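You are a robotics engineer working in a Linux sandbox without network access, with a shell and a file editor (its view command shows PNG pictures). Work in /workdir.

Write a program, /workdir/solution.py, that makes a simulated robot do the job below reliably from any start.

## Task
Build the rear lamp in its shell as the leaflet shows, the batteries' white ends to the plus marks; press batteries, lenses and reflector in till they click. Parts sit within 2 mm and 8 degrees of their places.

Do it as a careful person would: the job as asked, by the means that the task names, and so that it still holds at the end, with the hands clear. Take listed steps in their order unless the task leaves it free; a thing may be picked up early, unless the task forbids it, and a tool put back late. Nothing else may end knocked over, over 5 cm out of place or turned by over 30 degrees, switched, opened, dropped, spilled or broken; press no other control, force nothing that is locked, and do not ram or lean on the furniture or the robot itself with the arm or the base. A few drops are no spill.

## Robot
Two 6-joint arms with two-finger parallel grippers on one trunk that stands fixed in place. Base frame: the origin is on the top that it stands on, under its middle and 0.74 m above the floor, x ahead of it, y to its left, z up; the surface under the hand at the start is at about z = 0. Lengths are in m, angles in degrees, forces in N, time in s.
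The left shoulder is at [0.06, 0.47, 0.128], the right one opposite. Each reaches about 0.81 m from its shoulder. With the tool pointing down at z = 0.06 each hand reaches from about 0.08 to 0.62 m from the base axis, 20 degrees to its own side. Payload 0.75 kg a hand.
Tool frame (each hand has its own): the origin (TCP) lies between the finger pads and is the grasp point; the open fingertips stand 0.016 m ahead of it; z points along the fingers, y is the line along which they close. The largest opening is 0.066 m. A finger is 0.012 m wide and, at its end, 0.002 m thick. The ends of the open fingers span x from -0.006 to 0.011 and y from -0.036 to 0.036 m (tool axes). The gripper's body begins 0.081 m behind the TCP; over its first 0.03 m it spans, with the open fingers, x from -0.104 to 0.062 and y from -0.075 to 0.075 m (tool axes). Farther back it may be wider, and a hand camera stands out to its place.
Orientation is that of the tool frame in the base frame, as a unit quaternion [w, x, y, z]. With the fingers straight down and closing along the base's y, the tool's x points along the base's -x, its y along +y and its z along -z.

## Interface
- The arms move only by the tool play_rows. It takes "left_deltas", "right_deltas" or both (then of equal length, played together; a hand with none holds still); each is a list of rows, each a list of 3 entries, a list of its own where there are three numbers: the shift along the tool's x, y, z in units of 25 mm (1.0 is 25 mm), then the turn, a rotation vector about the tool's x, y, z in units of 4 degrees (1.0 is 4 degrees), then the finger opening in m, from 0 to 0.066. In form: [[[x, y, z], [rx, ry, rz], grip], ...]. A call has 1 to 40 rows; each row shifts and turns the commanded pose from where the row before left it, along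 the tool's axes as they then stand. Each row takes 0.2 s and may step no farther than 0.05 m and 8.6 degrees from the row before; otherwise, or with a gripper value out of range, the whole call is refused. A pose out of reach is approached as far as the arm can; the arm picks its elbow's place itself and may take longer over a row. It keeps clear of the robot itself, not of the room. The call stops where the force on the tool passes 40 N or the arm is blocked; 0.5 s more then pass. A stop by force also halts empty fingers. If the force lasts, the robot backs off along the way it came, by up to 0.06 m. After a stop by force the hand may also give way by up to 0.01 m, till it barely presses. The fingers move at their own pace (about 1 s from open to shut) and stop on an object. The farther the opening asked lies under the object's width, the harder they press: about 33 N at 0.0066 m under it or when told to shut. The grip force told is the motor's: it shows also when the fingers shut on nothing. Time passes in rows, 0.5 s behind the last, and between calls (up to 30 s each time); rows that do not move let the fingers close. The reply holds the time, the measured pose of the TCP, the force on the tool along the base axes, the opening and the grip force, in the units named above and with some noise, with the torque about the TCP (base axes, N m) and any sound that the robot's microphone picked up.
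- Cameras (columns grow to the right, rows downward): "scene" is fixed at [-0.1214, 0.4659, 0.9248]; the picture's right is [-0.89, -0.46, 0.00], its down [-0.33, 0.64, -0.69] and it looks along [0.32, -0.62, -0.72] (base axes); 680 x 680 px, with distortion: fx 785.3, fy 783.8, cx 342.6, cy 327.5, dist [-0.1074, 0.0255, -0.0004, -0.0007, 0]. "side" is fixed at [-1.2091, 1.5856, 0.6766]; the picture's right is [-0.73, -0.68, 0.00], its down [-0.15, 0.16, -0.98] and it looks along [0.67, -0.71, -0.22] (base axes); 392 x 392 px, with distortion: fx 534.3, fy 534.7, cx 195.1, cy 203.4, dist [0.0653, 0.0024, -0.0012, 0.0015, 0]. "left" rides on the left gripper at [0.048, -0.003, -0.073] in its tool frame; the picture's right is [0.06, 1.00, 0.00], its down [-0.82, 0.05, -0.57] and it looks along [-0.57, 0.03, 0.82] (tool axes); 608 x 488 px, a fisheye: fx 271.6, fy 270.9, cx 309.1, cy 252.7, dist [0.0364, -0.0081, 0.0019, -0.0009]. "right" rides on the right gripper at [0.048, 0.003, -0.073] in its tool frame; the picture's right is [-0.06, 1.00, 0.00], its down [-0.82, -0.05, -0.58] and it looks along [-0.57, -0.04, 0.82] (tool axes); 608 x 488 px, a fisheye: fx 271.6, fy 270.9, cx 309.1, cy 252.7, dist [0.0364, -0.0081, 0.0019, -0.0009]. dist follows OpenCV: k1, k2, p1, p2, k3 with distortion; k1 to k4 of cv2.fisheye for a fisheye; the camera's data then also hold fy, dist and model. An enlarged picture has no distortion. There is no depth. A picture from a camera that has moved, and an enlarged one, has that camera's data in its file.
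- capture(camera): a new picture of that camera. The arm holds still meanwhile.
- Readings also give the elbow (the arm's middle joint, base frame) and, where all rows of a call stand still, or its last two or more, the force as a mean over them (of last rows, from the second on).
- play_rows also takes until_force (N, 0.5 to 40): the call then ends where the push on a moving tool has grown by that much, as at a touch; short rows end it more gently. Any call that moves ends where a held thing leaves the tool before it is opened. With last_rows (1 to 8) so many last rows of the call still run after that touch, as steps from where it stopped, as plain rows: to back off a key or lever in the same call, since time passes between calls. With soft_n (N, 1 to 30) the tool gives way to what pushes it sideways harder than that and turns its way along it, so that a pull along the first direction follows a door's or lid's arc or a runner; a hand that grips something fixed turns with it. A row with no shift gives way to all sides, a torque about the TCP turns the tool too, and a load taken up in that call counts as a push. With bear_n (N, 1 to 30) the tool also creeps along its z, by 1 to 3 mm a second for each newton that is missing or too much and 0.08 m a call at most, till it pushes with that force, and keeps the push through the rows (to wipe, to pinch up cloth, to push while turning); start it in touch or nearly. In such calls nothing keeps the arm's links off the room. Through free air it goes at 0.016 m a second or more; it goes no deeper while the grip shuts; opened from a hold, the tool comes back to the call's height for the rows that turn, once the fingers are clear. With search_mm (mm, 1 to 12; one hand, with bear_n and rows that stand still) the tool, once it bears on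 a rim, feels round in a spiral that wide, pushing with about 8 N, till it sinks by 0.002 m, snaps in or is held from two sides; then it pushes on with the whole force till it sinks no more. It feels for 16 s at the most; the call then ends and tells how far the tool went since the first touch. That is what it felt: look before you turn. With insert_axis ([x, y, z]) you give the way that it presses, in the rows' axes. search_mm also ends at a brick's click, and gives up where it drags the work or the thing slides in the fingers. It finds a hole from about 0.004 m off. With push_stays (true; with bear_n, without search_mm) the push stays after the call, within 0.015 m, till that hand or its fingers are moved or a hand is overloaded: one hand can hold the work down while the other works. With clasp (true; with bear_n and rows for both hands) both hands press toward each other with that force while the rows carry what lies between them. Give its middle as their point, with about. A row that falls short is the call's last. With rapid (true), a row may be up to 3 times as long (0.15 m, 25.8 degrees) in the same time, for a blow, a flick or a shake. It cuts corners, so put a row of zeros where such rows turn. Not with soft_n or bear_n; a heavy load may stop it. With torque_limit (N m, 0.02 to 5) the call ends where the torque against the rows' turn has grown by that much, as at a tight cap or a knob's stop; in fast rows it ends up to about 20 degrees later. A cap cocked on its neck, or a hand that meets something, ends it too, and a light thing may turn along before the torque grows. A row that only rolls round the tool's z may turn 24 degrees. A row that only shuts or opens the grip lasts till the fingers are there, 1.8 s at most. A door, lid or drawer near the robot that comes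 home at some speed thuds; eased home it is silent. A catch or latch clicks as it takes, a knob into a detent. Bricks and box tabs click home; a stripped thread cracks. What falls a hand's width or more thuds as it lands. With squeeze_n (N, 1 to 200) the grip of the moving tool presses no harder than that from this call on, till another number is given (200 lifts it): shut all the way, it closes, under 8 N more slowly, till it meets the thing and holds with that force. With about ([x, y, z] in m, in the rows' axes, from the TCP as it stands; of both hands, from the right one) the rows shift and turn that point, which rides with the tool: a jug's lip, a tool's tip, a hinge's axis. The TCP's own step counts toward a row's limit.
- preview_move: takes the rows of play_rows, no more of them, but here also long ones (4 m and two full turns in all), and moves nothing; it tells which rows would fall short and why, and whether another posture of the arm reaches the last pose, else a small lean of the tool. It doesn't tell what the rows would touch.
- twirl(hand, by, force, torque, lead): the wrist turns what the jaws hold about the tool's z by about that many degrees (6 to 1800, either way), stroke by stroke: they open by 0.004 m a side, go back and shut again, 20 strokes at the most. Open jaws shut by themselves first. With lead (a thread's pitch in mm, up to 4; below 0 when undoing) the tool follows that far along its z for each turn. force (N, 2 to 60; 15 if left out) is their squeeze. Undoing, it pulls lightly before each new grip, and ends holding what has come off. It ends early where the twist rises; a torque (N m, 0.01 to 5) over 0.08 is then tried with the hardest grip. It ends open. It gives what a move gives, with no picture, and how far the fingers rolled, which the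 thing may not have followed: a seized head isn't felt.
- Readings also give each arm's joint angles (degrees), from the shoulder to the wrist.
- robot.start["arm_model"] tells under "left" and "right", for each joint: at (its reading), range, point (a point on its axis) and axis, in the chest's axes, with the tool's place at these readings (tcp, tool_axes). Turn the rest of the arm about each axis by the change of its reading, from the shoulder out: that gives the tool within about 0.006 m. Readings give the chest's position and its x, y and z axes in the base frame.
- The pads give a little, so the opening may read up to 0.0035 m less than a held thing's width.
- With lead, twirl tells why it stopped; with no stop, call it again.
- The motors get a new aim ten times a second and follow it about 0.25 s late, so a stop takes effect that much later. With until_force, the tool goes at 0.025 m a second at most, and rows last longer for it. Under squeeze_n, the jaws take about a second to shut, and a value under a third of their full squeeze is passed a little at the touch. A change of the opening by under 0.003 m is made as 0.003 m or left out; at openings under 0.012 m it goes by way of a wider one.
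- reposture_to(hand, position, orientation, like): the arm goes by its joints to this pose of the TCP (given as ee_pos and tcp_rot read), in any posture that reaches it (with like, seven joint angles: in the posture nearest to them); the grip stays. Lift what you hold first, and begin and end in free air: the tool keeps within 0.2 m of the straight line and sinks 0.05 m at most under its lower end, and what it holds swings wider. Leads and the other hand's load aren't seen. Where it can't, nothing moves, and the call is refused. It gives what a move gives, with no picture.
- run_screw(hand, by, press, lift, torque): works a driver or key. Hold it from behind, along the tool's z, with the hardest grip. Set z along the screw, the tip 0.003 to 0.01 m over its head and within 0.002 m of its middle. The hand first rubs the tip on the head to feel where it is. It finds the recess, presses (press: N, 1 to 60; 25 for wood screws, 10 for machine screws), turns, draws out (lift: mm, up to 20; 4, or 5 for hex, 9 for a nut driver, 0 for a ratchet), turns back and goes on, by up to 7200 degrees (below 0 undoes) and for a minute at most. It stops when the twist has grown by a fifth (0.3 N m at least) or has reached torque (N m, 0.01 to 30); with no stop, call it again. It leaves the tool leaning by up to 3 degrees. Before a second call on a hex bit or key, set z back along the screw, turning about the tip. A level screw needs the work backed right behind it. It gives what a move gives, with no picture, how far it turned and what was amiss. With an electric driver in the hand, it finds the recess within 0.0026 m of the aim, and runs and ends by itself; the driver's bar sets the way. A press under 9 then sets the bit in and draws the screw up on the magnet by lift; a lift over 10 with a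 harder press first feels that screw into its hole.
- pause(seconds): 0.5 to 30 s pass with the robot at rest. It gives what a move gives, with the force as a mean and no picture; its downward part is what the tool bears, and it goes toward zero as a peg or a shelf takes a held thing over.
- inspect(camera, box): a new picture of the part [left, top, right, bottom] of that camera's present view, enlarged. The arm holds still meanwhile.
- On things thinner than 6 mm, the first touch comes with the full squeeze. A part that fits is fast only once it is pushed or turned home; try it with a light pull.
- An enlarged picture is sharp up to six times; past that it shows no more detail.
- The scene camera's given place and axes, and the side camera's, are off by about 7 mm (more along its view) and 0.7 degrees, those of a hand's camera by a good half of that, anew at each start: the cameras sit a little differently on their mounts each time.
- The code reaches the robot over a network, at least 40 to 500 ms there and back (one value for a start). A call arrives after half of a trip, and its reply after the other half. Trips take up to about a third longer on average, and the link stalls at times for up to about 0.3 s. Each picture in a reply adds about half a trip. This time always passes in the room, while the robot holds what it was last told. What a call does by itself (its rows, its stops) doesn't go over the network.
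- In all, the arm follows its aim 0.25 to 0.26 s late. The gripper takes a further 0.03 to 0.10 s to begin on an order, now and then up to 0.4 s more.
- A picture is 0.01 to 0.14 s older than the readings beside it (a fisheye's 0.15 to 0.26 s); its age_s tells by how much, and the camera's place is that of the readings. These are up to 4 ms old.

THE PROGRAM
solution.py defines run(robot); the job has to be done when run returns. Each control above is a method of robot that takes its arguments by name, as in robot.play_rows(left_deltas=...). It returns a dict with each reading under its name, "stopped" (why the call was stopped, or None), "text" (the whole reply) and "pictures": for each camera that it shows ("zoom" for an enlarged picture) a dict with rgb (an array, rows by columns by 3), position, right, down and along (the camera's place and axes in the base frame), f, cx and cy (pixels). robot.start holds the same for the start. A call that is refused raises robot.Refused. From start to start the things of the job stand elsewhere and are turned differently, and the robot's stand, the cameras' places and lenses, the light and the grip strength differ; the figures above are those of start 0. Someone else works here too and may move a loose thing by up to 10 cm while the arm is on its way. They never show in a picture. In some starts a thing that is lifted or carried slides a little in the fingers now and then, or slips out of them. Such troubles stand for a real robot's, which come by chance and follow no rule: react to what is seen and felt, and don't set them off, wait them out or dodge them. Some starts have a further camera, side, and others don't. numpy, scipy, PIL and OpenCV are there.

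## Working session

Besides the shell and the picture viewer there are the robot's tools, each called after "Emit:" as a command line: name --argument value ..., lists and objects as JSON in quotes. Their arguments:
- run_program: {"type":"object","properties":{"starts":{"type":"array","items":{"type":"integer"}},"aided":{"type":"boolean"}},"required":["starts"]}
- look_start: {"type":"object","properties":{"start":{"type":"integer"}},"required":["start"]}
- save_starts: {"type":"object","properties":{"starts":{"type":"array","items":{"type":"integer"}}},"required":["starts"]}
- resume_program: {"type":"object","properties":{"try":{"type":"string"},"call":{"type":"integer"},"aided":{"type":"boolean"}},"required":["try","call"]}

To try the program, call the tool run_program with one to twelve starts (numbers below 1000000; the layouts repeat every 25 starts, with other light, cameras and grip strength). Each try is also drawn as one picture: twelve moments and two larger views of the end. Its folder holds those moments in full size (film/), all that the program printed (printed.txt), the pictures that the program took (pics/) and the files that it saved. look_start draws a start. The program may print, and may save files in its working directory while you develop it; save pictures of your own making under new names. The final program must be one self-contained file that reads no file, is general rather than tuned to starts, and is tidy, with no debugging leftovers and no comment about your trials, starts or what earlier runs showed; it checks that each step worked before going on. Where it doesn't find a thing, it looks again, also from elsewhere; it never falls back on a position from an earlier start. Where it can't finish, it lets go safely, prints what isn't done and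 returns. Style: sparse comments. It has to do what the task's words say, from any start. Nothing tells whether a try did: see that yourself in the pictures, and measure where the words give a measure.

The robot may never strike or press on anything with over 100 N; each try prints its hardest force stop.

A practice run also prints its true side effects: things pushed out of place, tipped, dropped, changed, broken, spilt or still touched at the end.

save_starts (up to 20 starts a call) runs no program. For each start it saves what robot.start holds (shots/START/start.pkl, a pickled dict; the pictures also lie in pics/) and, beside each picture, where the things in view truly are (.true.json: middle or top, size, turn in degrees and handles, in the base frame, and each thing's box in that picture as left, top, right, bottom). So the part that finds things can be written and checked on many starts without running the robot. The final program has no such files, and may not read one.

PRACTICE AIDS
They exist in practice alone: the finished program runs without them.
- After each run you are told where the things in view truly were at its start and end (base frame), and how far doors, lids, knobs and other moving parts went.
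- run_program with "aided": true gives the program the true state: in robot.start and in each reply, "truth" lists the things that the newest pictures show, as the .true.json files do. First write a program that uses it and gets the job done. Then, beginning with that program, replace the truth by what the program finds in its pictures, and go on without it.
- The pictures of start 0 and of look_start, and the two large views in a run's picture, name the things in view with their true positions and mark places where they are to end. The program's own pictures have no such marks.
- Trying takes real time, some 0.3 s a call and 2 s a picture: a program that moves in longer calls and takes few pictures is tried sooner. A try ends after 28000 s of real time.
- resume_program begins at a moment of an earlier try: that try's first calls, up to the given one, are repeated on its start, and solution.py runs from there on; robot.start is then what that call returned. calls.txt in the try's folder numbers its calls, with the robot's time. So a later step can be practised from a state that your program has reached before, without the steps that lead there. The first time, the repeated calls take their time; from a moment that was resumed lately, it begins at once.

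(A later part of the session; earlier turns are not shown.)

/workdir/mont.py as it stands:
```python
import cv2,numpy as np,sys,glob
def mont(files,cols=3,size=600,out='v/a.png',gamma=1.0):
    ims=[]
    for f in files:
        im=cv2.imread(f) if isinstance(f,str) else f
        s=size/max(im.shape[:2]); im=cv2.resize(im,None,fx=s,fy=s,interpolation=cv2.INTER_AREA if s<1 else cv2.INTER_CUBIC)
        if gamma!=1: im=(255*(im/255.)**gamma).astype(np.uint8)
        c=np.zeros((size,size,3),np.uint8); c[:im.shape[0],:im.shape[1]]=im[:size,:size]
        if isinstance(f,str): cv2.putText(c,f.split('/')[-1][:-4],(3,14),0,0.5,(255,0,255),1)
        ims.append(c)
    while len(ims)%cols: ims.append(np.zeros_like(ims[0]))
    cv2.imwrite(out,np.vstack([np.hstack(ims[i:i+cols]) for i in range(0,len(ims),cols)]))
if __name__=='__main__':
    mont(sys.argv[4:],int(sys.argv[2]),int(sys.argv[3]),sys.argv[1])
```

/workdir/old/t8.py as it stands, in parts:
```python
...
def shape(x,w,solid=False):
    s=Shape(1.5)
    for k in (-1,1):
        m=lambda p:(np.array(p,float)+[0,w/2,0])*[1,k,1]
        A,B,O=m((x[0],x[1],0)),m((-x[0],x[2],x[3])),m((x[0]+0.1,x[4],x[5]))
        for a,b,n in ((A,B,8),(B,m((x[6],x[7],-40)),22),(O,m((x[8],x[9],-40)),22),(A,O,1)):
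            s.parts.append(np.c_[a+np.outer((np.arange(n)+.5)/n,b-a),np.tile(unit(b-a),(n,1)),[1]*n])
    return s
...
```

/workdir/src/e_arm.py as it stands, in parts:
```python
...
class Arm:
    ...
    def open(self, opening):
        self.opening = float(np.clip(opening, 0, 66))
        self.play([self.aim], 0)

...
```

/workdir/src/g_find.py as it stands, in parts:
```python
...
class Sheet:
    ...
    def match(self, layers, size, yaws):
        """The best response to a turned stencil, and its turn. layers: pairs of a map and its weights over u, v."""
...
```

```bash
cd /workdir; R=runs/056_start134; python3 - <<'E'
import glob,cv2,numpy as np
f=sorted(glob.glob('runs/056_start134/pics/*_zoom.png'))
print(len(f))
out=[]
for k in (98,100,104,105):
    im=cv2.imread(f[k-1]); print(f[k-1],im.shape)
    h,w=im.shape[:2]
    c=im[int(h*.35):int(h*.95), int(w*.25):int(w*.75)]
    r=c[...,2].astype(float)
    g=np.clip((r-120)*3.2,0,255).astype(np.uint8)
    c2=np.where((c[...,1]<60)[...,None],cv2.cvtColor(g,cv2.COLOR_GRAY2BGR),c)
    out.append(cv2.resize(c2,(400,480),interpolation=cv2.INTER_CUBIC))
cv2.imwrite('v/a.png',cv2.resize(np.hstack(out),None,fx=1.1,fy=1.1))
E
sed -n 1,177p src/e_arm.py
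```

```text
271
runs/056_start134/pics/346_zoom.png (608, 608, 3)
runs/056_start134/pics/357_zoom.png (608, 608, 3)
runs/056_start134/pics/362_zoom.png (608, 608, 3)
runs/056_start134/pics/363_zoom.png (608, 608, 3)


# ---------------------------------------------------------------- moving

class Trouble(Exception):
    """A step did not work."""


class Unreachable(Trouble):
    """The arm cannot get there."""


class Lost(Trouble):
    """A part is nowhere to be seen."""


class Fast(Trouble):
    """A part holds fast in the shell."""


def rows_along(tools, opening):
    steps = [untwist(inv(a) @ b) for a, b in zip(tools, tools[1:])]
    return [[(d[:3] / 25).tolist(), (d[3:] / 4).tolist(), opening / 1000] for d in steps]


class Arm:
    """The right arm. Poses are those of the grip, the point between the fingertips."""

    def __init__(self, robot):
        self.robot, self.chain = robot, Chain(robot.start, 'right')
        self.clicked = False
        self.read(robot.start)
        self.aim, self.opening = self.q - SAG, 66.0
        self.lens = robot.start['pictures']['right']
        self.body = Body(self.chain, inv(self.tool) @ camera_pose(self.lens))

    def read(self, reply):
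        w, x, y, z = reply['right_tcp_rot']
        self.tool = pose(1000 * np.array(reply['right_ee_pos']), Rotation.from_quat([x, y, z, w]).as_matrix())
        q = np.array(reply['right_joint angles'])[self.chain.used]
        T = self.chain.forward(q)
        J = self.chain.jacobian(q, T[:3, 3])
        self.q = q + np.linalg.solve(J.T @ J + 2 * np.eye(6), J.T @ apart(self.tool, T))
        self.width, self.stopped = 1000 * reply['right_width'], reply.get('stopped')
        self.force = np.array(reply['right_wrist_force'])
        if 'out of reach' in reply.get('text', ''):
            self.stopped = self.stopped or 'a row fell short'
        self.reply = reply  #D
        odd = [l for l in reply.get('text', '').split('\n') if not l.startswith(('time_s', 'left_', 'right_', 'right joints', 'chest', 'stops so far'))]  #D
        if any(odd) or self.stopped: note('   REPLY', odd, self.stopped)  #D

    @property
    def grip(self):
        return self.body.grip(self.q)

    def call(self, control, **arguments):
        """Any reply may bring a sound: a snap is a part's click, a pop is a part that comes out again."""
        try:
            reply = control(**arguments)
        except self.robot.Refused as refusal:
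            raise Trouble(f'the robot refused: {refusal}') from refusal
        for sound in re.findall(r'\b(?:snap|pop)\b', f"{reply.get('heard')} {reply.get('text')}"):
            self.clicked = sound == 'snap'
        if reply.get('heard') and 'time_s' not in reply: note('   HEARD', reply['heard'], repr(reply['text']))  #D
        return reply

    def play(self, aims, idle=5.0):
        """Commands these postures, one a row. Up to the idle force, the joints are within their play of the aim."""
        before, aims = self.q, np.r_[[self.aim], aims]
        rows = rows_along(self.chain.forward(np.r_[aims, [aims[-1]] * 2]), self.opening)
        for first in range(0, len(rows), 40):
            self.read(self.call(self.robot.play_rows, right_deltas=rows[first:first + 40]))
            self.aim = self.q - SAG if self.stopped else aims[:first + 41][-1]
            if self.stopped:
                raise Trouble(f'the arm stopped: {self.stopped}')
        KIN.append(np.r_[self.q, self.aim, self.force, self.reply['right_ft_torque'], idle > 5])  #D
        if abs(self.force).max() < idle:
            way, slack = np.sign(aims[-1] - aims[-2]), self.aim + SAG - self.q
            slack += 0.5 * (way * PLAY - slack) * (way * (self.q - before) > 0.1)
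            self.aim = self.q - SAG + np.clip(slack, -PLAY - 0.2, PLAY + 0.2)

    def follow(self, postures, stride=25.0):
        """Moves through these postures in rows of at most that stride."""
        path = np.r_[[self.q], postures]
        aims = [self.aim]
        for a, b in zip(path, path[1:]):
            slack = np.clip(aims[-1] + SAG - a + 6 * (b - a), -PLAY, PLAY)
            aims += [a - SAG + slack, b - SAG + slack]
        aims = np.array(aims)
        tools = self.chain.forward(aims)
        steps = apart(tools[1:], tools[:-1])
        rows = np.maximum(norm(steps[:, :3], axis=1) / stride, norm(steps[:, 3:], axis=1) / min(6.5, stride))
        marks = np.r_[0, np.cumsum(rows + 1e-6)]
        at = np.linspace(0, marks[-1], int(np.ceil(marks[-1])) + 1)[1:]
        self.play(np.array([np.interp(at, marks, joint) for joint in aims.T]).T, 5 + stride)

    def line(self, G, q=None):
        """The postures along the straight way to G."""
        q = self.q if q is None else q
        start = self.body.grip(q)
        d = apart(G, start)
        count = int(max(norm(d[:3]) / 6, norm(d[3:]) / 5)) + 1
        postures = []
        for share in np.arange(1, count + 1) / count:
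            q, reached = self.body.solve(pose(start[:3, 3] + share * d[:3], turn(d[3:], share) @ start[:3, :3]), q)
            if not reached:
                raise Unreachable('out of reach')
            postures.append(q)
        return postures

    def nudge(self, G, stride=2.0):
        """One short move toward G, which first takes up the joints' play."""
        step, slack = self.line(G)[-1] - self.q, self.aim + SAG - self.q
        way = np.sign(step) * (abs(step) > FINE)
        taut = self.aim + way * np.maximum(0.9 * PLAY - way * slack, 0)
        count = int(np.clip(norm(apart(G, self.grip)[:3]) / stride + 1, 1, 38))
        self.play(taut + np.outer(np.arange(count + 1) / count, 0.85 * abs(way) * step))

    def settle(self, G, within=0.6, rounds=6):
        """Brings the grip to G; height counts for less than the other directions."""
        for _ in range(rounds):
            miss = apart(G, self.grip)
            if norm(miss * (1, 1, 0.5, 0.6, 0.6, 0.8)) < within:
                return
            self.nudge(G)

    def bear(self, force):
        """Pushes straight down with about that force: each joint is aimed past where it stands by its share of the load."""
        load = -force * np.degrees(self.chain.jacobian(self.q, self.tool[:3, 3])[2]) / 1000
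        lead = load / STIFFNESS + PLAY * np.clip(load, -1, 1)
        self.play(np.linspace(self.aim, self.q - SAG + lead, 4)[1:], 0)

    def relax(self):
        """Takes the load off the joints."""
        self.play(np.linspace(self.aim, self.q - SAG, 4)[1:], 0)

    def open(self, opening):
        self.opening = float(np.clip(opening, 0, 66))
        self.play([self.aim], 0)

    def look(self, points):
        """An enlarged picture of the hand camera that holds these points."""
        camera = self.body.camera(self.q)
        seen = carry(inv(camera), points)
        seen = np.clip(seen[:, :2] / np.maximum(seen[:, 2:], 1), -1.3, 1.3)
        want = (seen.min(0) + seen.max(0)) / 2 + np.array([[-0.5], [0.5]]) * max(np.ptp(seen, axis=0).max(), 0.38)
        box = np.arctan(want)
        for _ in range(30):
            corners = np.array([(x, y) for x in box[:, 0] for y in box[:, 1]])
            r = norm(corners, axis=1, keepdims=True) + 1e-9
            corners *= np.tan(np.minimum(r, 1.3)) / r
            box += 0.4 * (np.arctan(want) - np.arctan([corners.min(0), corners.max(0)]))
        box = np.clip(box * self.lens['f'] + (self.lens['cx'], self.lens['cy']), 0, self.lens['rgb'].shape[1::-1])
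        reply = self.call(self.robot.inspect, camera='right', box=np.rint(box).astype(int).ravel().tolist())
        TRUTH.update(now=reply.get('truth'), keys=list(reply))  #D
        return View(reply['pictures']['zoom'], camera)

    def preview(self, postures):
        """The numbers of those postures, from 1, that the robot would fall short of."""
        rows = rows_along(self.chain.forward(np.r_[[self.aim], postures - SAG]), self.opening)
        text = self.call(self.robot.preview_move, right_deltas=rows)['text']
        note('  preview', postures[-1], text[:100])  #D
        return {int(row) for listed in re.findall(r'fall short: row ([\d, ]+)', text) for row in re.findall(r'\d+', listed)}

    def fingers(self):
        """The fingers, as something that hides edges."""
        return finger_solids(self.width), self.grip, 1.0


def park_left(robot):
    """Takes the left hand out of the work space."""
    w, x, y, z = robot.start['left_tcp_rot']
    R, here = Rotation.from_quat([x, y, z, w]).as_matrix(), 1000 * np.array(robot.start['left_ee_pos'])
    if here[1] < 350:
        there = np.array([min(here[0], 320), 420, max(here[2], 230)])
        tools = [pose(p, R) for p in np.linspace(here, there, int(norm(there - here) / 25) + 2)]
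        robot.play_rows(left_deltas=rows_along(tools, 66))
```

View /workdir/v/a.png

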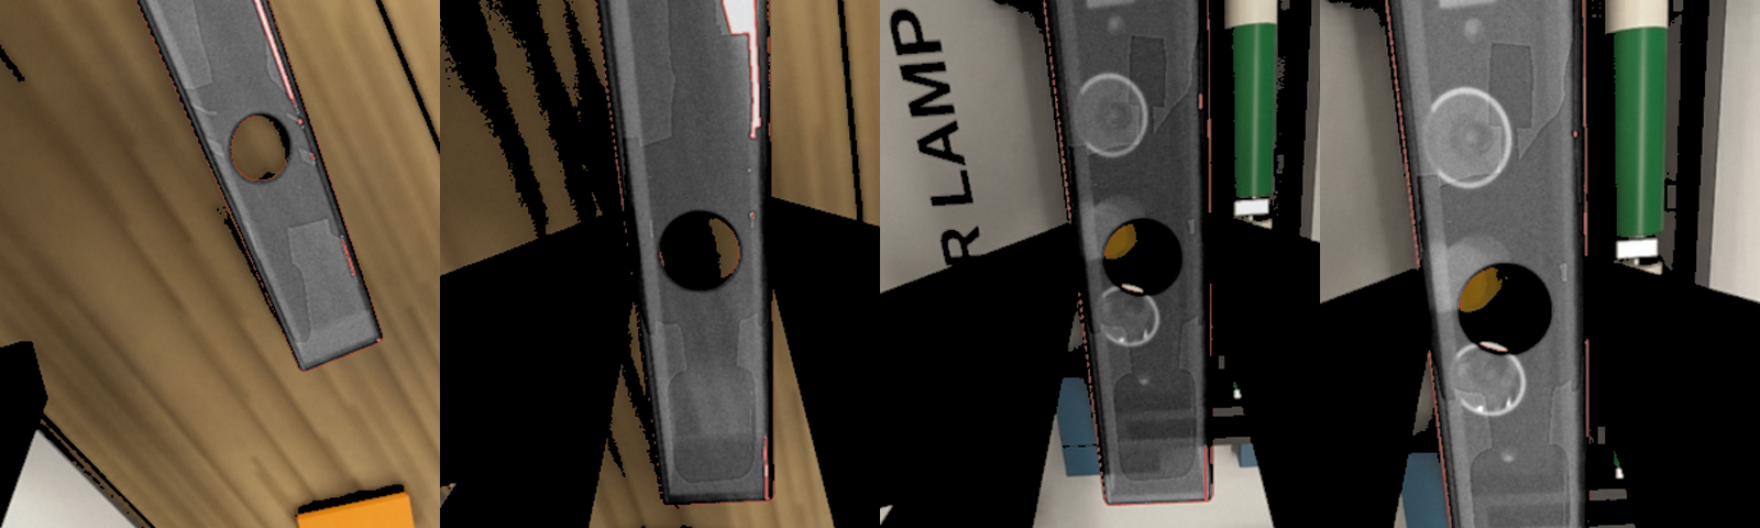

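```bash
cd /workdir; sed -n 150,236p src/c_models.py; python3 - <<'E'
import glob,re,numpy as np
rows=[]
for f in sorted(glob.glob('runs/05[0-6]_start*/log.txt')+glob.glob('runs/04[0-9]_start*/log.txt')):
    kind=None; cur=[]
    for l in open(f):
        m=re.match(r'\s*\d+ (circuit board|mirror cup|button|battery|lamp lens|reflector|side lens) \[',l)
        if m or 'engaged' in l:
            if kind=='lamp lens' and cur: rows.append((f,cur))
            kind=m.group(1) if m else None; cur=[]
        m=re.match(r'\s*\d+\s+low (\S+) \[(.*?)\]',l)
        if m and kind=='lamp lens':
            v=[float(x) for x in m.group(2).split()]; cur.append((float(m.group(1)),v[0],v[1]))
w=[]
for f,c in rows:
    c=np.array(c); s=c[(c[:,0]<26)&(c[:,0]>6)]
    if len(s): w.append((abs(s[:,1]).max(),f,c[0,0]))
w.sort(reverse=True)
print(len(w),np.percentile([x[0] for x in w],[50,75,90,95]))
for x in w[:8]: print(x)
print(np.percentile([x[2] for x in w],[0,5,25,50,95]))
E
```

```text
@dataclass(eq=False)
class Kind:
    """A kind of part: its looks, how it lies, how it is held and how it goes in."""
    name: str
    shape: Shape
    size: tuple           # half its length and width, its lowest and highest z
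    colour: str           # None for a mirror
    patch: tuple          # half sizes of its coloured patch from above
    fold: int             # the turn about z after which it is the same
    rests: tuple          # directions that may point up as it lies, the usual one first
    grasps: tuple         # the first is for fitting it, others only for taking it to a better place
    lean: float           # how far the hand may lean when it puts the part in
    entry: float          # how far above its seat it begins to engage
    hover: float = 21     # how far above its seat it is clear of all the other parts
    release: float = 0    # how far above its seat it is let go; below zero the fingers push it home
    press: tuple = None   # for a part that clicks: finger opening and turn to press on its top
    gap: float = 4.5      # how far the fingers can open in the shell

    def __post_init__(self):
        x, y, low, high = self.size
        self.low, self.high = np.array([-x, -y, low]), np.array([x, y, high])
        self.middle, self.round, self.long = (self.low + self.high) / 2, self.fold < 90, x > 40
        self.corners = np.array(list(product(*zip(self.low, self.high))))
        self.level = 0.8 * np.ptp(self.corners @ self.rests[0])

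    def bottom(self, T):
        if self.round:
            return carry(T, [self.low[2] * Z, self.high[2] * Z])[:, 2].min() - self.high[0] * norm(T[:2, 2])
        return carry(T, self.corners)[:, 2].min()


def at(*heights):
    return [pose(height * Z) for height in heights]


def fallen_grasp(roll):
    """A shallow hold from above, of a lens or reflector that lies rolled onto its side or back."""
    width, height = (22, 8) if roll % 180 else (23.6, 6)
    aims = [pose(11 * Z, turn(X, -roll)) @ pose((x, 0, height), turn(Z, spin)) for spin in (0, 180) for x in (0, -20, 20, -40, 40)]
    return Grasp(width, (0,), aims, 3, (0, 0.7, 0.7, 1.2, 1.2) * 2)


ANY = range(0, 360, 15)
END_ON = [pose(R=turn(X, 90)), pose(R=turn(X, -90))]
OFF_CENTRE = Grasp(23.6, (0, 180), [pose((x, 0, 16)) for x in (-20, 20, -40, 40)], 5, (0.7, 0.7, 1.2, 1.2))

BOARD = Kind('circuit board', board_shape(), (49, 8.5, 0, 9), 'green', (49, 8), 360, (Z,),
             (Grasp(11.8, (0, 90, 180, 270), at(6), 2),), lean=20, entry=7)
CUP = Kind('mirror cup', cup_shape(), (7.8, 7.8, 0, 10), None, (7, 7), 15, (Z, X, -Z),
           (Grasp(15.6, ANY, at(6.8), 3),), lean=50, entry=7.5)
BUTTON = Kind('button', button_shape(), (5.8, 5.8, 0, 12), 'yellow', (5, 5), 15, (Z, X, -Z),
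              (Grasp(11.6, ANY, at(7.5), 3),), lean=50, entry=4.5)
BATTERY = Kind('battery', battery_shape(), (5.2, 5.2, -22, 22), 'green', (16, 5), 15, (X,),
               (Grasp(10.3, ANY, at(0, -5.5, 5.5), 2.5, (0, 1.2, 1.2)), Grasp(10.3, ANY, at(-11, 11), 2.5, 1),
                Grasp(44.3, ANY, END_ON, 2.5, 1.3)), lean=20, entry=8, release=-2, press=(16, 0))
LENS = Kind('lamp lens', lens_shape(), (54.5, 11.8, 0, 22), 'red', (54, 12), 180, (Z,),
            (Grasp(23.6, (0, 180), at(17), 5), OFF_CENTRE), lean=20, entry=8, hover=31, release=-2, press=(50, 0))
REFLECTOR = Kind('reflector', reflector_shape(), (54.5, 11.8, 0, 22), 'red', (54, 12), 180, (Z,),
                 (Grasp(23.6, (0, 180), at(18.5), 3), OFF_CENTRE), lean=20, entry=9, hover=31, release=3, press=(50, 0), gap=2.4)
SIDE = Kind('side lens', side_lens_shape(), (19.6, 3.2, -11, 11), 'orange', (19, 11), 180, (Y, Z, -Z),
            (Grasp(39.3, (90, 270), at(4.3), 2.5), Grasp(22, (0, 180), END_ON, 2.5, 0.7)),
            lean=50, entry=8.5, hover=31, release=1.5, press=(14, 90))
KINDS = LENS, REFLECTOR, BOARD, SIDE, BATTERY, BUTTON, CUP
SHELL, FIXTURE = shell_shape(0), shell_shape(1)
# The blocks on the mat, from the fixture's middle: x, y, half length, half width and height.
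BLOCKS = ([(-19.5, y, 15, 2, 6) for y in (119, 131, 169, 181)] + [(-107.5, y, 12, 3, 8) for y in (101, 156.3)]
          + [(x, y, 10, 2.5, 8) for x in (-68, -112) for y in (-129.5, -159.5)]
          + [(26.5 * x, 62.5 * y, 14.5, 17.5, 6) for x, y in CORNERS])

BOARD_SEAT = pose((POCKET, 0, 7.6), turn(Z, 90))
ON_BOARD = [(CUP, pose((-LED, 0, 1.6))), (CUP, pose((LED, 0, 1.6))), (BUTTON, pose((0, 0, 8.5)))]


@dataclass(eq=False)
class Step:
    kind: Kind
    seat: np.ndarray      # in the shell's frame
    placed: bool = False  # a part has been left there
    sure: bool = False    # and has been seen or heard to sit right
    tries: int = 10


def leaflet():
    return [Step(BOARD, BOARD_SEAT), *(Step(kind, BOARD_SEAT @ seat) for kind, seat in ON_BOARD),
            *(Step(BATTERY, pose((-POCKET, side * 24.5, 11.5), turn(X, 90))) for side in (-1, 1)),
            Step(LENS, pose((POCKET, 0, 2.7), turn(Z, 90))), Step(REFLECTOR, pose((-POCKET, 0, 2.7), turn(Z, 90))),
            *(Step(SIDE, pose((0, side * 61.6, 13.6))) for side in (-1, 1))]
51 [1.16  1.345 1.91  2.17 ]
(np.float64(3.26), 'runs/056_start134/log.txt', np.float64(25.37))
(np.float64(2.3), 'runs/056_start126/log.txt', np.float64(32.82))
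(np.float64(2.19), 'runs/040_start16/log.txt', np.float64(31.41))
(np.float64(2.15), 'runs/056_start125/log.txt', np.float64(35.86))
(np.float64(1.98), 'runs/053_start3/log.txt', np.float64(29.7))
(np.float64(1.91), 'runs/044_start76/log.txt', np.float64(35.36))
(np.float64(1.83), 'runs/053_start2/log.txt', np.float64(28.84))
(np.float64(1.67), 'runs/056_start132/log.txt', np.float64(30.44))
[12.58  26.6   29.615 30.63  36.225]
```

```bash
cd /workdir; R=runs/056_start136; awk '$1>=17 && $1<=28' $R/log.txt | grep -v "saw\|SLID" | cut -c1-170 | head -70; python3 mont.py v/a.png 4 400 $R/o018.jpg $R/o019.jpg $R/o020.jpg $R/o021.jpg $R/o022.jpg $R/o023.jpg $R/o025.jpg $R/o026.jpg
```

```text
 19   ways [(0.24, [-0.0, -0.0, 1.0]), (0.07, [-0.0, -0.0, 1.0])]
 19   preview [ 89.57  -6.36 145.64 -12.85  58.17 -23.55] every row is in reach
 19 circuit board [ 100.86 -306.71    4.3 ] cost 2.18 tilt 19.77
 20   over 0.71 [-0.18 -0.15 -0.01 -0.48  0.99 -0.03]
 20   at [-0.28 -0.26 -0.36 -0.04  0.14 -0.02] [-1.1  1.1  3.8]
 20   width 15.80 30.90 [-0.27  0.05 -0.18  0.03  0.14 -0.09]
 20 TROUBLE the fingers missed the circuit board
 21   ways [(0.31, [0.0, -0.0, 1.0]), (0.16, [-0.0, 0.0, 1.0])]
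 21   preview [ 89.19  -6.02 145.44 -12.55  58.31 -24.06] every row is in reach
 21 circuit board [ 101.06 -306.81    3.87] cost 2.10 tilt 19.93
 22   over 0.71 [-0.05 -0.18  0.45 -0.1   0.7  -0.06]
 22   at [-0.2  -0.38 -1.28  0.13  0.11  0.06] [0.  0.5 3.7]
 22   at [-0.21 -0.28  0.32 -0.19  0.01  0.08] [-0.6  1.7  4.5]
 22   width 15.80 30.90 [-0.23 -0.08  0.4  -0.14  0.03 -0.01]
 22 TROUBLE the fingers missed the circuit board
 23   ways [(0.3, [-0.0, -0.0, 1.0]), (0.15, [-0.0, 0.0, 1.0])]
 23   preview [ 89.18  -6.09 145.46 -12.68  58.31 -23.83] every row is in reach
 23 circuit board [ 101.49 -306.79    4.05] cost 2.12 tilt 19.93
 24   over 0.72 [-0.12  0.27  0.28 -0.14  0.88  0.04]
 24   at [-0.71 -0.57  0.34  0.06 -0.08 -0.08] [-0.4  1.3  4.2]
 24   width 15.80 30.90 [-0.96 -0.22  0.51  0.04  0.27  0.16]
 24 TROUBLE the fingers missed the circuit board
 25   ways [(0.3, [-0.0, -0.0, 1.0]), (0.15, [-0.0, 0.0, 1.0])]
 25   preview [ 88.65  -5.94 145.32 -12.73  58.29 -23.82] every row is in reach
 25 circuit board [ 103.16 -306.49    3.95] cost 2.10 tilt 19.94
 26   over 0.71 [-0.12  0.12  0.25 -0.15  0.85 -0.02]
 26   at [ 0.02 -0.57 -1.84 -0.31  0.1   0.1 ] [-0.3  0.4  4.6]
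 26   at [-0.96  0.98  0.78  0.29  0.25 -0.02] [-1.  -1.3  6. ]
 26   at [-0.84 -1.18 -0.97 -0.45  0.23  0.08] [-0.4  1.3 -3.7]
 26   at [-0.29 -0.34  0.87  0.17 -0.    0.18] [-0.4 -6.7  5.1]
 26   at [-0.35 -0.6   0.22  0.01 -0.04  0.09] [-0.3  5.7 -3.2]
 26   width 10.90 31.00 [ 0.03 -0.67 -0.85 -0.26 -0.11  0.1 ]
 27   held 0.69 [-0.16 -0.16 -0.26  0.35  0.11 -0.15]
 27   held 0.69 [-0.15 -0.16 -0.26  0.35  0.09 -0.15]
 27   held 0.69 [-0.15 -0.16 -0.26  0.35  0.09 -0.15]
 28   shell 0.73 [-0.01  0.07  0.01 -0.07 -0.03  0.01]
```

View /workdir/v/a.png

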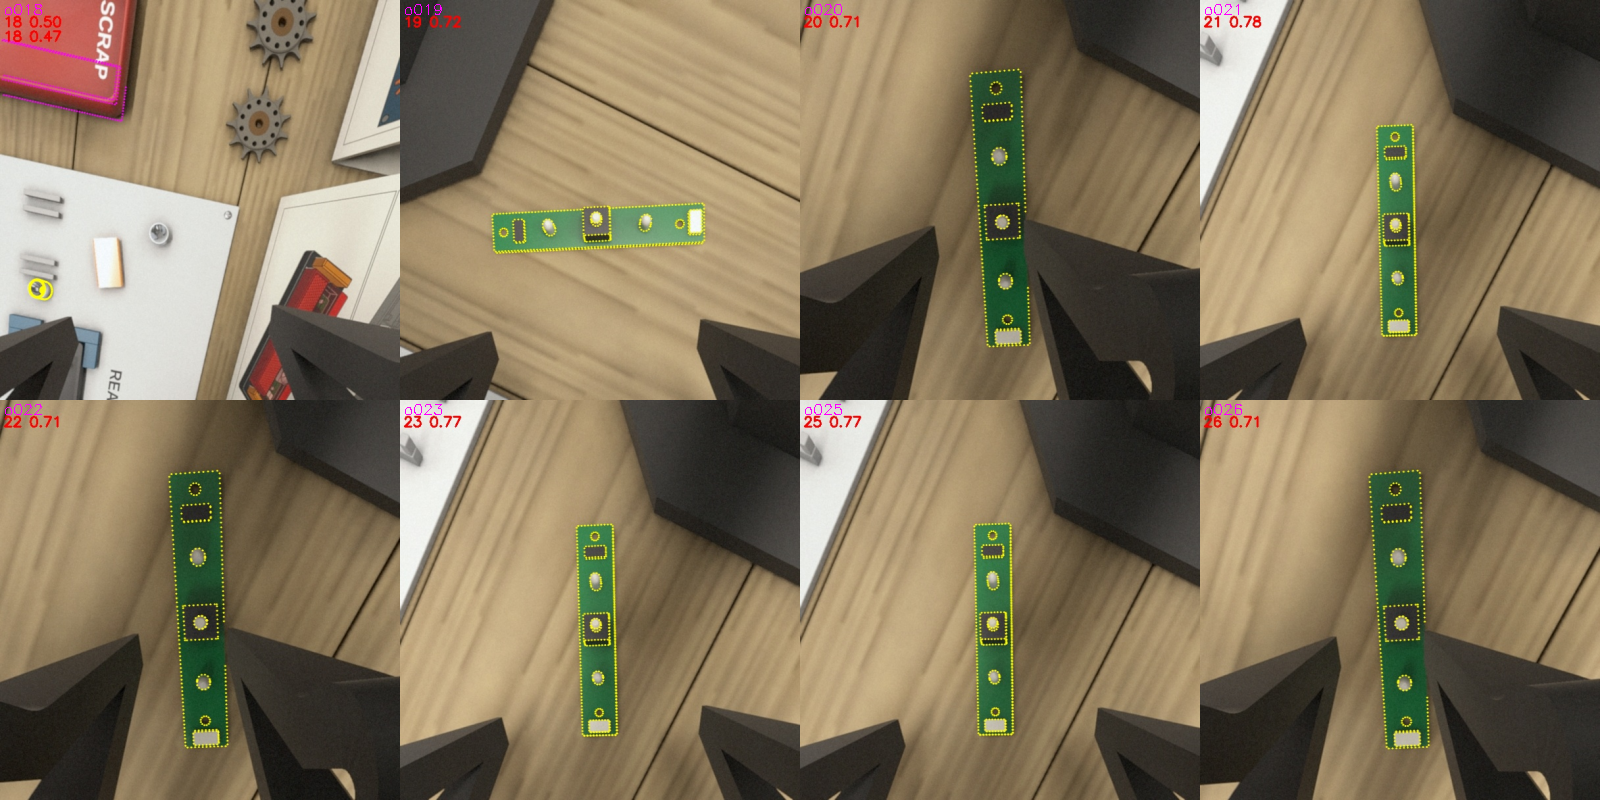

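```bash
cd /workdir; sed -n 1,149p src/c_models.py; R=runs/056_start130; grep -n "TROUBLE\|restage\|cost" $R/log.txt | cut -c1-200 | head -30
```

```text
# ---------------------------------------------------------------- the shell, the fingers and the parts

RIM, FLOOR, POCKET, LED = 10.0, 2.3, 13.75, 22.0


def shell_shape(fixture):
    """The shell, and with that weight the fixture that it has some play in. The origin is on the mat under its middle."""
    s = Shape(2.5)
    for i in (-1, 1):
        s.line((i * 29, -64, RIM), (i * 29, 64, RIM))
        s.line((-25, i * 68, RIM), (25, i * 68, RIM))
        s.line((i * 29, -45, 0), (i * 29, 45, 0))
        s.line((-12, i * 68, 0), (12, i * 68, 0))
        s.rect(i * 1.6, i * 25.9, -55, 55, RIM)
        s.rect(i * 1.6, i * 25.9, -55, 55, FLOOR, 0.3)
        s.rect(-19.8, 19.8, i * 58.2, i * 65, RIM)
        s.block(i * 25.9, i * 29, -66, 66, 0, RIM)
        s.block(-27, 27, i * 65, i * 68, 0, RIM)
        s.block(-29, 29, i * 55, i * 58.2, 0, RIM)
        for j in (-1, 1):
            s.circle((i * 25, j * 64, RIM), 4, 1, heading((i, j)) - 45, 90)
            corners = np.array([(29, 45, 0), (41, 45, 0), (41, 80, 0), (12, 80, 0), (12, 68.5, 0)]) * (i, j, 1)
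            for a, b in zip(corners, corners[1:]):
                s.line(a + 6 * Z, b + 6 * Z, fixture)
                s.line(a, b, fixture / 2)
            for a in corners:
                s.line(a, a + 6 * Z, fixture / 2)
            s.block(i * 29, i * 41, j * 45, j * 80, 0, 6)
            s.block(i * 12, i * 41, j * 68.5, j * 80, 0, 6)
    for y, half in ((-48.7, 1.5), (0, 1.8), (48.7, 1.5)):
        s.box(-POCKET - 4.1, -POCKET + 4.1, y - half, y + half, FLOOR, 14, 1, 0, 0)
    s.block(-1.6, 1.6, -55, 55, 0, RIM)
    s.block(-29, 29, -66, 66, 0, FLOOR)
    for y in (-38, 44):
        s.circle((POCKET, y, 6), 3.3, 0.5)
    return s


def finger_corners(opening, back):
    """Both fingers' cross sections that far behind their tips, in the grip's frame."""
    corners = FINGER_TIP + FINGER_TAPER * back + (0, opening / 2, 0)
    return np.array([corners, corners * (1, -1, 1)])


def finger_edges(opening):
    s = Shape(1.5)
    for k in (-1, 1):
        a, b, back, outer, front = (np.array([(5.15, -0.09, 0), (-5.15, -0.2, -0.47), (-19.4, 3.83, -40),
                                              (5.25, 3.32, -3.54), (12.76, 19.45, -40)]) + (0, opening / 2, 0)) * (1, k, 1)
        for ends in ((a, b), (b, back), (outer, front)):
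            s.line(*ends)
    return s


def finger_solids(opening):
    s = Shape(1)
    for tip, root in zip(finger_corners(opening, 0), finger_corners(opening, 70)):
        s.hull(np.r_[tip, root])
    return s


def board_shape():
    s = Shape(1.5)
    s.box(-49, 49, -8.5, 8.5, 0, 1.6, 1, 0, 0.5)
    s.box(-5.9, 5.9, -5.9, 5.9, 1.6, 8.5, 2, 1, 1)
    s.box(34, 39, -5, 5, 1.6, 2.7, 1.5, 0, 0.3)
    s.box(-47.5, -41.9, -5, 5, 1.6, 3.4, 1.5, 0, 0.5)
    s.cylinder(0, 0, 2.25, 8.5, 11.6)
    for z in (8.5, 11.6):
        s.circle((0, 0, z), 2.25, 0.7)
    for x in (-LED, LED):
        s.cylinder(x, 0, 2.47, 1.6, 6.35)
        s.circle((x, 0, 1.6), 2.47)
        s.domes.append((np.array([x, 0, 6.35]), 2.47))
    for x in (-38, 44):
        s.circle((x, 0, 1.6), 1.86, 1.5)
    return s


def cup_shape():
    s = Shape(0.8)
    s.rods.append((0 * Z, 10 * Z, 7.8, 0.5))
    for z, r, weight in ((10, 7.8, 1), (10, 6.94, 1), (0, 7.8, 0.35), (2.2, 2.75, 1.8), (0, 2.75, 0.3)):
        s.circle((0, 0, z), r, weight)
    wall = np.array([(2.9, 0, 0), (7.8, 0, 0), (7.8, 0, 10), (7.25, 0, 10), (2.9, 0, 2.2)])
    for a in range(0, 360, 30):
        s.hull(np.r_[wall @ turn(Z, a), wall @ turn(Z, a + 31)])
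    return s


def button_shape():
    s = Shape(0.8)
    s.cylinder(0, 0, 5.8, 0, 10.5)
    for z, r in ((0, 2.4), (0, 5.8), (10.5, 5.8), (12, 4.6)):
        s.circle((0, 0, z), r)
    return s


def battery_shape():
    """z points to the white end."""
    s = Shape(1.0)
    s.cylinder(0, 0, 5.15, -22.1, 20.9)
    for z in (-22.1, 11.1, 20.9):
        s.circle((0, 0, z), 5.15, 2)
    return s


def prism(step, levels, ends=1.0):
    """A chamfered box; each level gives half its length and width, its height and its weight."""
    s = Shape(step)
    rings = np.array([[(i * x, j * y, z) for i, j in CORNERS] for x, y, z, _ in levels])
    for ring, level in zip(rings, levels):
        for k in range(4):
            s.line(ring[k - 1], ring[k], level[3] * (1 if k % 2 else ends))
    s.hull(rings.reshape(-1, 3))
    return s, rings


def lens_shape():
    s, _ = prism(2, ((54.6, 11.8, 0, 0.5), (54.3, 11.57, 20.6, 1), (52.9, 10.15, 22, 0.3)), 2)
    s.circle((0, 0, 22), 6.5, 2)
    return s


def reflector_shape():
    return prism(2, ((54.5, 11.75, 0, 0.5), (54.15, 11.45, 20.4, 1), (52.5, 9.85, 22, 0.4)), 2)[0]


def side_lens_shape():
    """The narrower chamfer is the lead-in at the foot."""
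    s, rings = prism(1.2, ((18.73, 2.27, -11, 1), (19.65, 3.2, -9.8, 1), (19.65, 3.2, 9.53, 1), (18.45, 1.98, 11, 1)))
    for a, b in zip(rings[:-1].reshape(-1, 3), rings[1:].reshape(-1, 3)):
        s.line(a, b)
    return s


class Grasp:
    """A way to hold a part of that width there: the fingers close along an aim's y, and their tips go that deep past it.
    The hand may pitch freely, and take any of the spins about the part's z."""

    def __init__(self, width, spins, aims, depth, costs=0):
        self.width, self.spins, self.depth = width, np.array(spins), depth
        holds = np.array([aim @ pose(R=hand_down(0, pitch)) @ pose(depth * Z) for aim in aims for pitch in PITCHES])
        self.holds = np.array([pose(R=turn(Z, spin)) @ holds for spin in spins])
        self.costs = np.repeat(costs + np.zeros(len(aims)), len(PITCHES))


59: 19 circuit board [ 237.09 -168.55    7.78] cost 0.11 tilt 0.80
167: 28 mirror cup [ 143.5  -377.49    5.  ] cost inf tilt 179.39
170: 28   restage 3.24 0.00
173: 29 TROUBLE the arm stopped: a row fell short
245: 30 mirror cup [ 143.78 -377.53    4.75] cost inf tilt 179.64
248: 30   restage 3.18 0.00
275: 35 mirror cup [ 251.34 -192.97    8.8 ] cost 0.00 tilt 0.03
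320: 46 mirror cup [ 363.31 -359.86    8.79] cost 0.00 tilt 0.09
361: 57 button [ 433.61 -157.48    9.34] cost 0.00 tilt 0.14
468: 80 battery [ 288.11 -347.7     8.19] cost 2.62 tilt 7.06
511: 87 battery [ 248.04 -282.12    6.38] cost 0.15 tilt 4.31
558:101 lamp lens [380.92 -44.9   14.97] cost 0.05 tilt 0.45
605:109 reflector [ 403.95 -442.6    15.79] cost 0.30 tilt 3.00
660:120 side lens [ 408.88 -331.19    7.2 ] cost inf tilt 89.71
662:120   restage 0.04 4.91
689:125 side lens [412.02 -71.2    6.64] cost 4.89 tilt 44.27
748:138 side lens [ 103.18 -118.4     2.83] cost 5.24 tilt 44.59
```

```bash
cd /workdir; cat src/g_find.py; cat x14.py | head -60; cat mk.sh; awk '$1>=155 && $1<=200' runs/056_start134/log.txt | grep -v "SLID\|low\|saw\|preview" | cut -c1-150 | head -60
```

```text
# ---------------------------------------------------------------- finding things in a picture

class Sheet:
    """A view as it would look from straight above, true at one height, with a pixel for each mm."""

    def __init__(self, view, height, white=np.ones(3), half=180):
        eye = view.camera[:3, 3]
        along = view.camera[:3, :3] @ unit(np.r_[np.array(view.rgb.shape[1::-1]) / 2 - view.centre, view.f])
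        corner = (eye + along * (height - eye[2]) / min(along[2], -0.3))[:2] - half
        self.height, self.view = height, view
        self.points = np.dstack(np.mgrid[:2 * half, :2 * half, :1][..., 0]) + np.r_[corner, height]
        self.uv = view.pixels(carry(inv(view.camera), self.points)).astype(np.float32)
        self.seen = view.inside(self.uv, 1)
        shrink = max(view.f / norm(eye - self.points[half, half]) * 0.35, 0.5)
        smooth = cv2.GaussianBlur(view.rgb, (0, 0), shrink)
        self.rgb = cv2.remap(smooth, self.uv, None, cv2.INTER_LINEAR, borderMode=cv2.BORDER_REPLICATE) / white
        self.level = np.log(self.rgb + 10).astype(np.float32)

    def blank(self, corners):
        """Leaves out what a body with these corners covers."""
        mask = np.zeros(self.view.rgb.shape[:2], np.uint8)
        uv = self.view.pixels(carry(inv(self.view.camera), corners))
        cv2.fillConvexPoly(mask, cv2.convexHull(np.clip(uv, -5000, 5000).astype(np.int32)), 1)
        self.seen &= cv2.remap(mask, self.uv, None, cv2.INTER_NEAREST) == 0

    def match(self, layers, size, yaws):
        """The best response to a turned stencil, and its turn. layers: pairs of a map and its weights over u, v."""
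        x, y = np.mgrid[-size:size + 1, -size:size + 1]
        responses = []
        for yaw in np.radians(yaws):
            u, v = x * np.cos(yaw) + y * np.sin(yaw), y * np.cos(yaw) - x * np.sin(yaw)
            responses.append(sum(cv2.filter2D((layer * self.seen).astype(np.float32), -1, weights(u, v).astype(np.float32),
                                              borderType=cv2.BORDER_CONSTANT) for layer, weights in layers))
        return np.max(responses, 0), np.array(yaws)[np.argmax(responses, 0)]

    def peaks(self, response, yaw, least, spacing, count):
        """The strength, place and turn of the best responses."""
        found = np.argwhere((response == ndimage.maximum_filter(response, 2 * spacing + 1)) & (response > least) & self.seen)
        found = sorted(map(tuple, found), key=lambda at: -response[at])[:count]
        return [(response[at], self.points[at], yaw[at]) for at in found]


def mean_over(mask):
    return mask / mask.sum()


def spot_shell(view):
    """Where a dark box stands between four blue corners, or None."""
    sheet = Sheet(view, 10)
    r, g, b = np.moveaxis(sheet.level, 2, 0)
    blue, dark = ramp(b - r, 0.2, 0.4), ramp(np.percentile(g[sheet.seen], 80) - g, 0.5, 0.9) * ramp(r - b, 0.4, 0.25)

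    def corners(u, v):
        return mean_over((abs(u) < 41) & (abs(v) < 80) & (abs(u) > 12) & (abs(v) > 45) & ((abs(u) > 29) | (abs(v) > 68)))

    def box(u, v):
        return mean_over((abs(u) < 27) & (abs(v) < 66))

    layers = [(blue, lambda u, v: corners(u, v) - box(u, v)), (dark, lambda u, v: box(u, v) / 2)]
    for _, place, yaw in sheet.peaks(*sheet.match(layers, 92, range(-90, 90, 4)), 0.7, 30, 1):
        note('spot', _, place, yaw)  #D
        return pose(place * (1, 1, 0.4), turn(Z, yaw))


def facing(view, shell):
    """Turns the shell's pose so that the pocket with the contacts and the lettering is at -x."""
    floor = np.array([(x, y, 4) for x in np.arange(-18, -9.0) for y in np.arange(-52, 53.0)])
    contrast = []
    for side in (1, -1):
        uv = view.pixels(carry(inv(view.camera) @ shell, floor * (side, 1, 1))).astype(np.float32)
        contrast.append(cv2.remap(view.rgb, uv[None], None, cv2.INTER_LINEAR).std())
    note('facing', np.array(contrast))  #D
    return shell if contrast[0] > contrast[1] else shell @ pose(R=turn(Z, 180))


def mat_white(view, shell):
    """The colour that the white mat has in this camera."""
    sheet = Sheet(view, shell[2, 3])
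    near = sheet.rgb[sheet.seen & (norm(sheet.points - shell[:3, 3], axis=2) < 125)]
    white = np.median(near[near.sum(1) > np.median(near.sum(1))], 0)
    return white / white.mean()


def colour_map(level, colour):
    r, g, b = np.moveaxis(level, -1, 0)
    if colour == 'green':
        return ramp(g - r, 0.1, 0.35) * ramp(g - b, 0, 0.12)
    if colour == 'red':
        return ramp(r - g, 0.25, 0.6) * ramp(g - b - 0.6 * (r - g), 0.15, -0.1)
    if colour == 'yellow':
        return ramp(g - b, 0.5, 0.85) * ramp(r - g, 0.4, 0.28)
    return ramp(r - g, 0.22, 0.33) * ramp(g - b, 0.2, 0.4) * ramp(r - g, 0.9, 0.7)


def slopes(sheet):
    """Edge strength from 0 to 1, with twice the edge's direction as its phase."""
    gx, gy = (cv2.Sobel(sheet.level.mean(2), cv2.CV_32F, *d, scale=1 / 8) for d in ((1, 0), (0, 1)))
    return (gy + 1j * gx) ** 2 / (gx ** 2 + gy ** 2 + 0.03 ** 2)


def rings(sheet):
    """How much each point looks like the middle of a cup's rim."""
    def ring(u, v):
        return mean_over(abs(np.hypot(u, v) - 7.4) < 1.5) * np.exp(2j * np.arctan2(v, u))

    slope = slopes(sheet)
    return sheet.match([(slope.real, lambda u, v: ring(u, v).real), (slope.imag, lambda u, v: ring(u, v).imag)], 10, [0])[0]


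def patch_stencil(long, wide):
    def stencil(u, v):
        out = np.maximum(abs(u) - long, abs(v) - wide)
        return mean_over(out < 0) - mean_over((out > 3) & (out < 8))
    return stencil


def spots(sheet, kind, thorough):
    """The strength, place and turn of what may be a part of this kind."""
    long, wide = kind.patch
    if kind.colour:
        response, yaw = sheet.match([(colour_map(sheet.level, kind.colour), patch_stencil(long, wide))], long + 9,
                                    range(0, 180, 6 if long > wide else 180))
        return sheet.peaks(response, yaw, 0.3, wide + 4, 4)
    response, yaw = sheet.match([(abs(slopes(sheet)), patch_stencil(long, wide))], long + 9, [0])
    return sheet.peaks(np.maximum(rings(sheet), response * thorough), yaw, 0.25, 8, 6)


def on_bare_ground(sheet, place):
    """A cup stands on bare ground, unlike a wheel's hub."""
    distance = np.where(sheet.seen, norm((sheet.points - place)[..., :2], axis=2), np.inf)
    near, far = (sheet.level[abs(distance - r) < 3].mean(1) for r in (14.5, 30))
    return max(ramp(np.median(near) - np.median(far), -0.3, -0.14), 0.2) if len(near) and len(far) else 1.0


def marks(view, T):
    """How plainly the front of a red part at T shows the lens's hole, and the reflector's prisms."""
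    square_on = unit(carry(inv(T), view.camera[:3, 3]) - 22 * Z)[2]
    front = np.dstack(np.mgrid[-50:50:0.3, -12:12:0.3, 22:23][..., 0])
    uv = view.pixels(carry(inv(view.camera) @ T, front)).astype(np.float32)
    level = np.log(cv2.remap(view.rgb, uv, None, cv2.INTER_LINEAR) + np.float32(20))
    u, v = 0.3 * np.mgrid[-28:29, -28:29]
    out, sector = np.hypot(u, v) - 6.5, heading((u, v)) // 30 % 12
    stencils = [np.subtract(*(mean_over((sector == k) & (abs(out - r) < 0.6)) for r in (0.7, -0.7))) for k in range(12)]
    ring = np.percentile([norm(cv2.filter2D(level, -1, stencil), axis=2) for stencil in stencils], 25, axis=0)[:, 33:48].max(1)
    hole = np.log(max(ring[159:175].max() / (np.median(ring) + 0.003) / 2.7, 1))
    grain = np.clip(level - cv2.GaussianBlur(level, (0, 0), 4), -0.05, 0.05)[:, 13:67, 0]
    power = (abs(np.fft.rfft(grain, axis=0)) ** 2).sum(1) + 1e-9
    prisms = 10 * max(power[39:47].sum() / power.sum() - 0.12, 0)
    return np.array([hole * (abs(square_on) > 0.4), prisms * (square_on > 0.4)])


def resting(kind, up, place, yaw):
    """A part that lies over that place with this direction up and its length turned by yaw."""
    T = pose(R=turn(Z, yaw) @ (turn(X, 180) if up[2] == -1 else swing(up, Z)))
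    T = shifted(T, place - carry(T, kind.middle))
    return shifted(T, Z * (place[2] - kind.bottom(T)))


def lying_doubt(kind, T, shift, tilt, yaw):
    """The doubt about a part that lies on the table; it tilts about its top, which is best seen."""
    top = kind.middle + T[2, :3] * (kind.high - kind.low) / 2
    doubts = doubt((shift, shift, min(shift, 3), tilt, tilt, yaw), pose(top, T[:3, :3].T))
    doubts[5] *= not kind.round
    return doubts


def oddness(kind, T):
    """What it takes to believe that a part lies otherwise than usual."""
    up = T[2, 2]
    return 0.0 if abs(up - kind.rests[0][2]) < 0.5 else 0.14 if up < -0.5 and kind.round else 0.07


def slide(kind, view, found, doubts, covers):
    """Tries the fit of a red part farther along its length, since glare can pass for its ends."""
    T, least = found[0], found[1] + 0.05
    for x in range(-28, 29, 4) if kind.colour == 'red' else ():
        other = fit(kind.shape, view, T @ pose(x * X), doubts, covers, 1000)
        if other[1] > least:
            note('  SLID', x, other[1], found[1])  #D
            found, least = other, other[1]
    return found


def recognise(view, kind, rests, place, yaw, ground, covers):
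    """The different ways that a part may lie at a spot, the best first."""
    eye, found = view.camera[:3, 3], []
    for k, up in enumerate(rests):
        rolled = kind.round and k == 1
        for more in range(0, 360, 30) if rolled else (0,) if kind.fold <= 180 and up[2] else (0, 180):
            T = resting(kind, up, np.r_[place[:2], ground], yaw + more)
            middle = carry(T, kind.middle)
            patch = eye + (place - eye) * (middle[2] - eye[2]) / (place[2] - eye[2])
            T = shifted(T, patch - middle + 5.5 * T[:3, 2] * (kind is BATTERY))
            for shift, tilt in ((4, 5), (0.7, 3)) if kind.long else ((2.5, 6), (0.4, 9), (0.3, 2)):
                doubts = lying_doubt(kind, T, shift, tilt, 4 * shift if rolled else 1 + shift)
                T, score = fit(kind.shape, view, T, doubts, covers, int(800 * (1 + shift)))
            T, score = slide(kind, view, (T, score), lying_doubt(kind, T, 1.5, 2, 2), covers)
            found.append(Part(kind, T, score - oddness(kind, T)))
    ways = []
    for part in by_merit(found):
        if all(angle(part.T[:3, 2], way.T[:3, 2]) > 40 or kind is BOARD for way in ways):
            ways.append(part)
    return ways


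def polish(kind, view, T, covers):
    """Fits a lying part again from many guesses near T, since it may lean on something."""
    best = fit(kind.shape, view, T, lying_doubt(kind, T, 1.5, 2, 2), covers, 3000)
    T, least = best[0], best[1] + 0.03
    spread = lying_doubt(kind, T, 4, 4, 0) if kind.long else lying_doubt(kind, T, 0.3, 12, 0)
    for d in np.random.default_rng(0).normal(size=(16, 6)):
        guess = T @ twist(spread @ d)
        found = fit(kind.shape, view, guess, lying_doubt(kind, guess, 2 if kind.long else 0.6, 4, 1), covers, 1000)
        if found[1] > least:
            best, least = found, found[1]
    return slide(kind, view, best, lying_doubt(kind, T, 1.5, 2, 2), covers)


def by_merit(parts):
    return sorted(parts, key=lambda part: -part.merit)


def sift(found):
    """The likeliest few of each kind, each once. What lies within a larger part is likely a piece of that."""
    kept = []
    for kind in KINDS:
        larger, same = [p for p in kept if p.merit > 0.4 and not kind.long], []
        for part in (p for p in found if p.kind is kind):
            part.merit *= 0.3 if any(p.distance(part.middle) < 2 for p in larger) else 1
        for part in by_merit(p for p in found if p.kind is kind and p.merit > 0.08):
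            if len(same) < 6 and all(p.distance(part.middle) > 2 for p in same):
                same.append(part)
        kept += same
    return kept


def free_spots(view, shell, white, room):
    """Bare places on the mat with that much room all round, the roomiest first."""
    sheet = Sheet(view, shell[2, 3], white)
    r, g, b = np.moveaxis(sheet.level, 2, 0)
    bare = sheet.seen & (abs(slopes(sheet)) < 0.5) & (abs(r - b) < 0.2) & (g > np.percentile(g[sheet.seen], 90) - 0.7)
    gap = ndimage.distance_transform_edt(bare)
    return [place for _, place, _ in sheet.peaks(gap, gap, room, 25, 1)]


_build, _calibrate, _fingers = Job.build, Job.calibrate, Job.find_fingers
def show(self, kind):
    th = [t for t in TRUTH.get('now') or [] if t['name'] == kind.name]
    return th and (th[0]['tilt'], th[0]['centre'])
_identify = Job.identify
def identify(self, part, view):
    out = _identify(self, part, view)
    note('IDENT', out.kind.name, round(heading((out.T[2, 2], out.T[2, 1]))), out.middle, show(self, LENS), show(self, REFLECTOR))
    return out
Job.identify = identify
def build(self):
    park_left(self.robot); self.find_shell(); self.calibrate(); self.find_fingers(); self.survey()
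    rng = np.random.default_rng(int(abs(self.robot.start['pictures']['scene']['rgb'].sum())))
    for step in self.steps[6:8]:
        self.step, kind = step, step.kind
        for n in range(rng.choice([1, 1, 2])):
            with suppress(Trouble):
                part = self.find(kind)
                roll = 90 * round(heading((part.T[2, 2], part.T[2, 1])) / 90)
                move = self.plan.best_move(part, part.T, fallen_grasp(roll), 52)
                if np.isinf(move.cost): break
                places = self.free_places(part) + [np.r_[part.middle[:2], part.kind.bottom(part.T)]]
                T = self.plan.best_edge(part, move.hold, roll + 100 * np.sign(roll) if roll else rng.choice([-0.001, 0.001]), places)
                self.take(part, move, 7); self.put_down(T)
    note('SPOILT')
    for step in self.steps[:6] + self.steps[8:]: step.sure = True
    self.doubt_inside = lambda count: None
    self.find_shell = self.calibrate = self.find_fingers = lambda: None
    _build(self)
Job.build = build
#!/bin/bash
# dev build
cd /workdir; cat src/a_geom.py dbg0.py src/[b-z]*.py dbg1.py "$@" > solution.py; python3 -c "import solution"
155   fitted 0.16 [ 1.34 -0.52 -0.17  0.08  0.06 -0.  ] button
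155   fitted 0.16 [-1.32  9.77  3.98 12.38 -1.81 -0.03] button
155 TROUBLE button did not seat
174   ways [(0.05, [-0.0, -1.0, -0.1]), (-0.07, [0.0, 1.0, 0.1]), (-0.11, [-1.0, 0.0, 0.1])]
175   ways [(-0.01, [-0.1, -1.0, 0.0])]
176   ways [(0.04, [-0.0, -1.0, -0.2])]
177   ways [(0.1, [-0.0, -1.0, 0.2])]
178   ways [(0.04, [-0.0, -1.0, -0.1])]
178 button [ 342.36 -226.03   11.35] cost 13.89 tilt 46.97
178   restage 4.47 4.51
179   over 0.16 [ 2.9  -2.38  2.13 -0.78  0.07 -0.58]
179 TROUBLE the button has gone
180   ways [(-0.03, [0.0, 1.0, -0.2]), (-0.05, [-0.0, -1.0, 0.1]), (-0.05, [-1.0, 0.0, -0.0])]
181   ways [(-0.05, [-0.0, -1.0, 0.0]), (-0.06, [0.0, 1.0, -0.1]), (-0.08, [-1.0, 0.0, -0.2])]
182   ways [(0.01, [0.0, 1.0, -0.3]), (-0.03, [-0.0, -1.0, 0.3]), (-0.26, [-0.9, 0.0, -0.3])]
183   ways [(-0.17, [0.1, 1.0, 0.2]), (-0.19, [-0.1, -1.0, -0.1])]
184   ways [(-0.26, [0.8, -0.6, 0.1]), (-0.27, [-0.0, 0.0, 1.0]), (-0.3, [-0.8, -0.6, 0.1])]
185   ways [(-0.27, [-0.9, 0.4, 0.0]), (-0.27, [0.3, -0.9, 0.2]), (-0.27, [0.9, -0.3, 0.1])]
```

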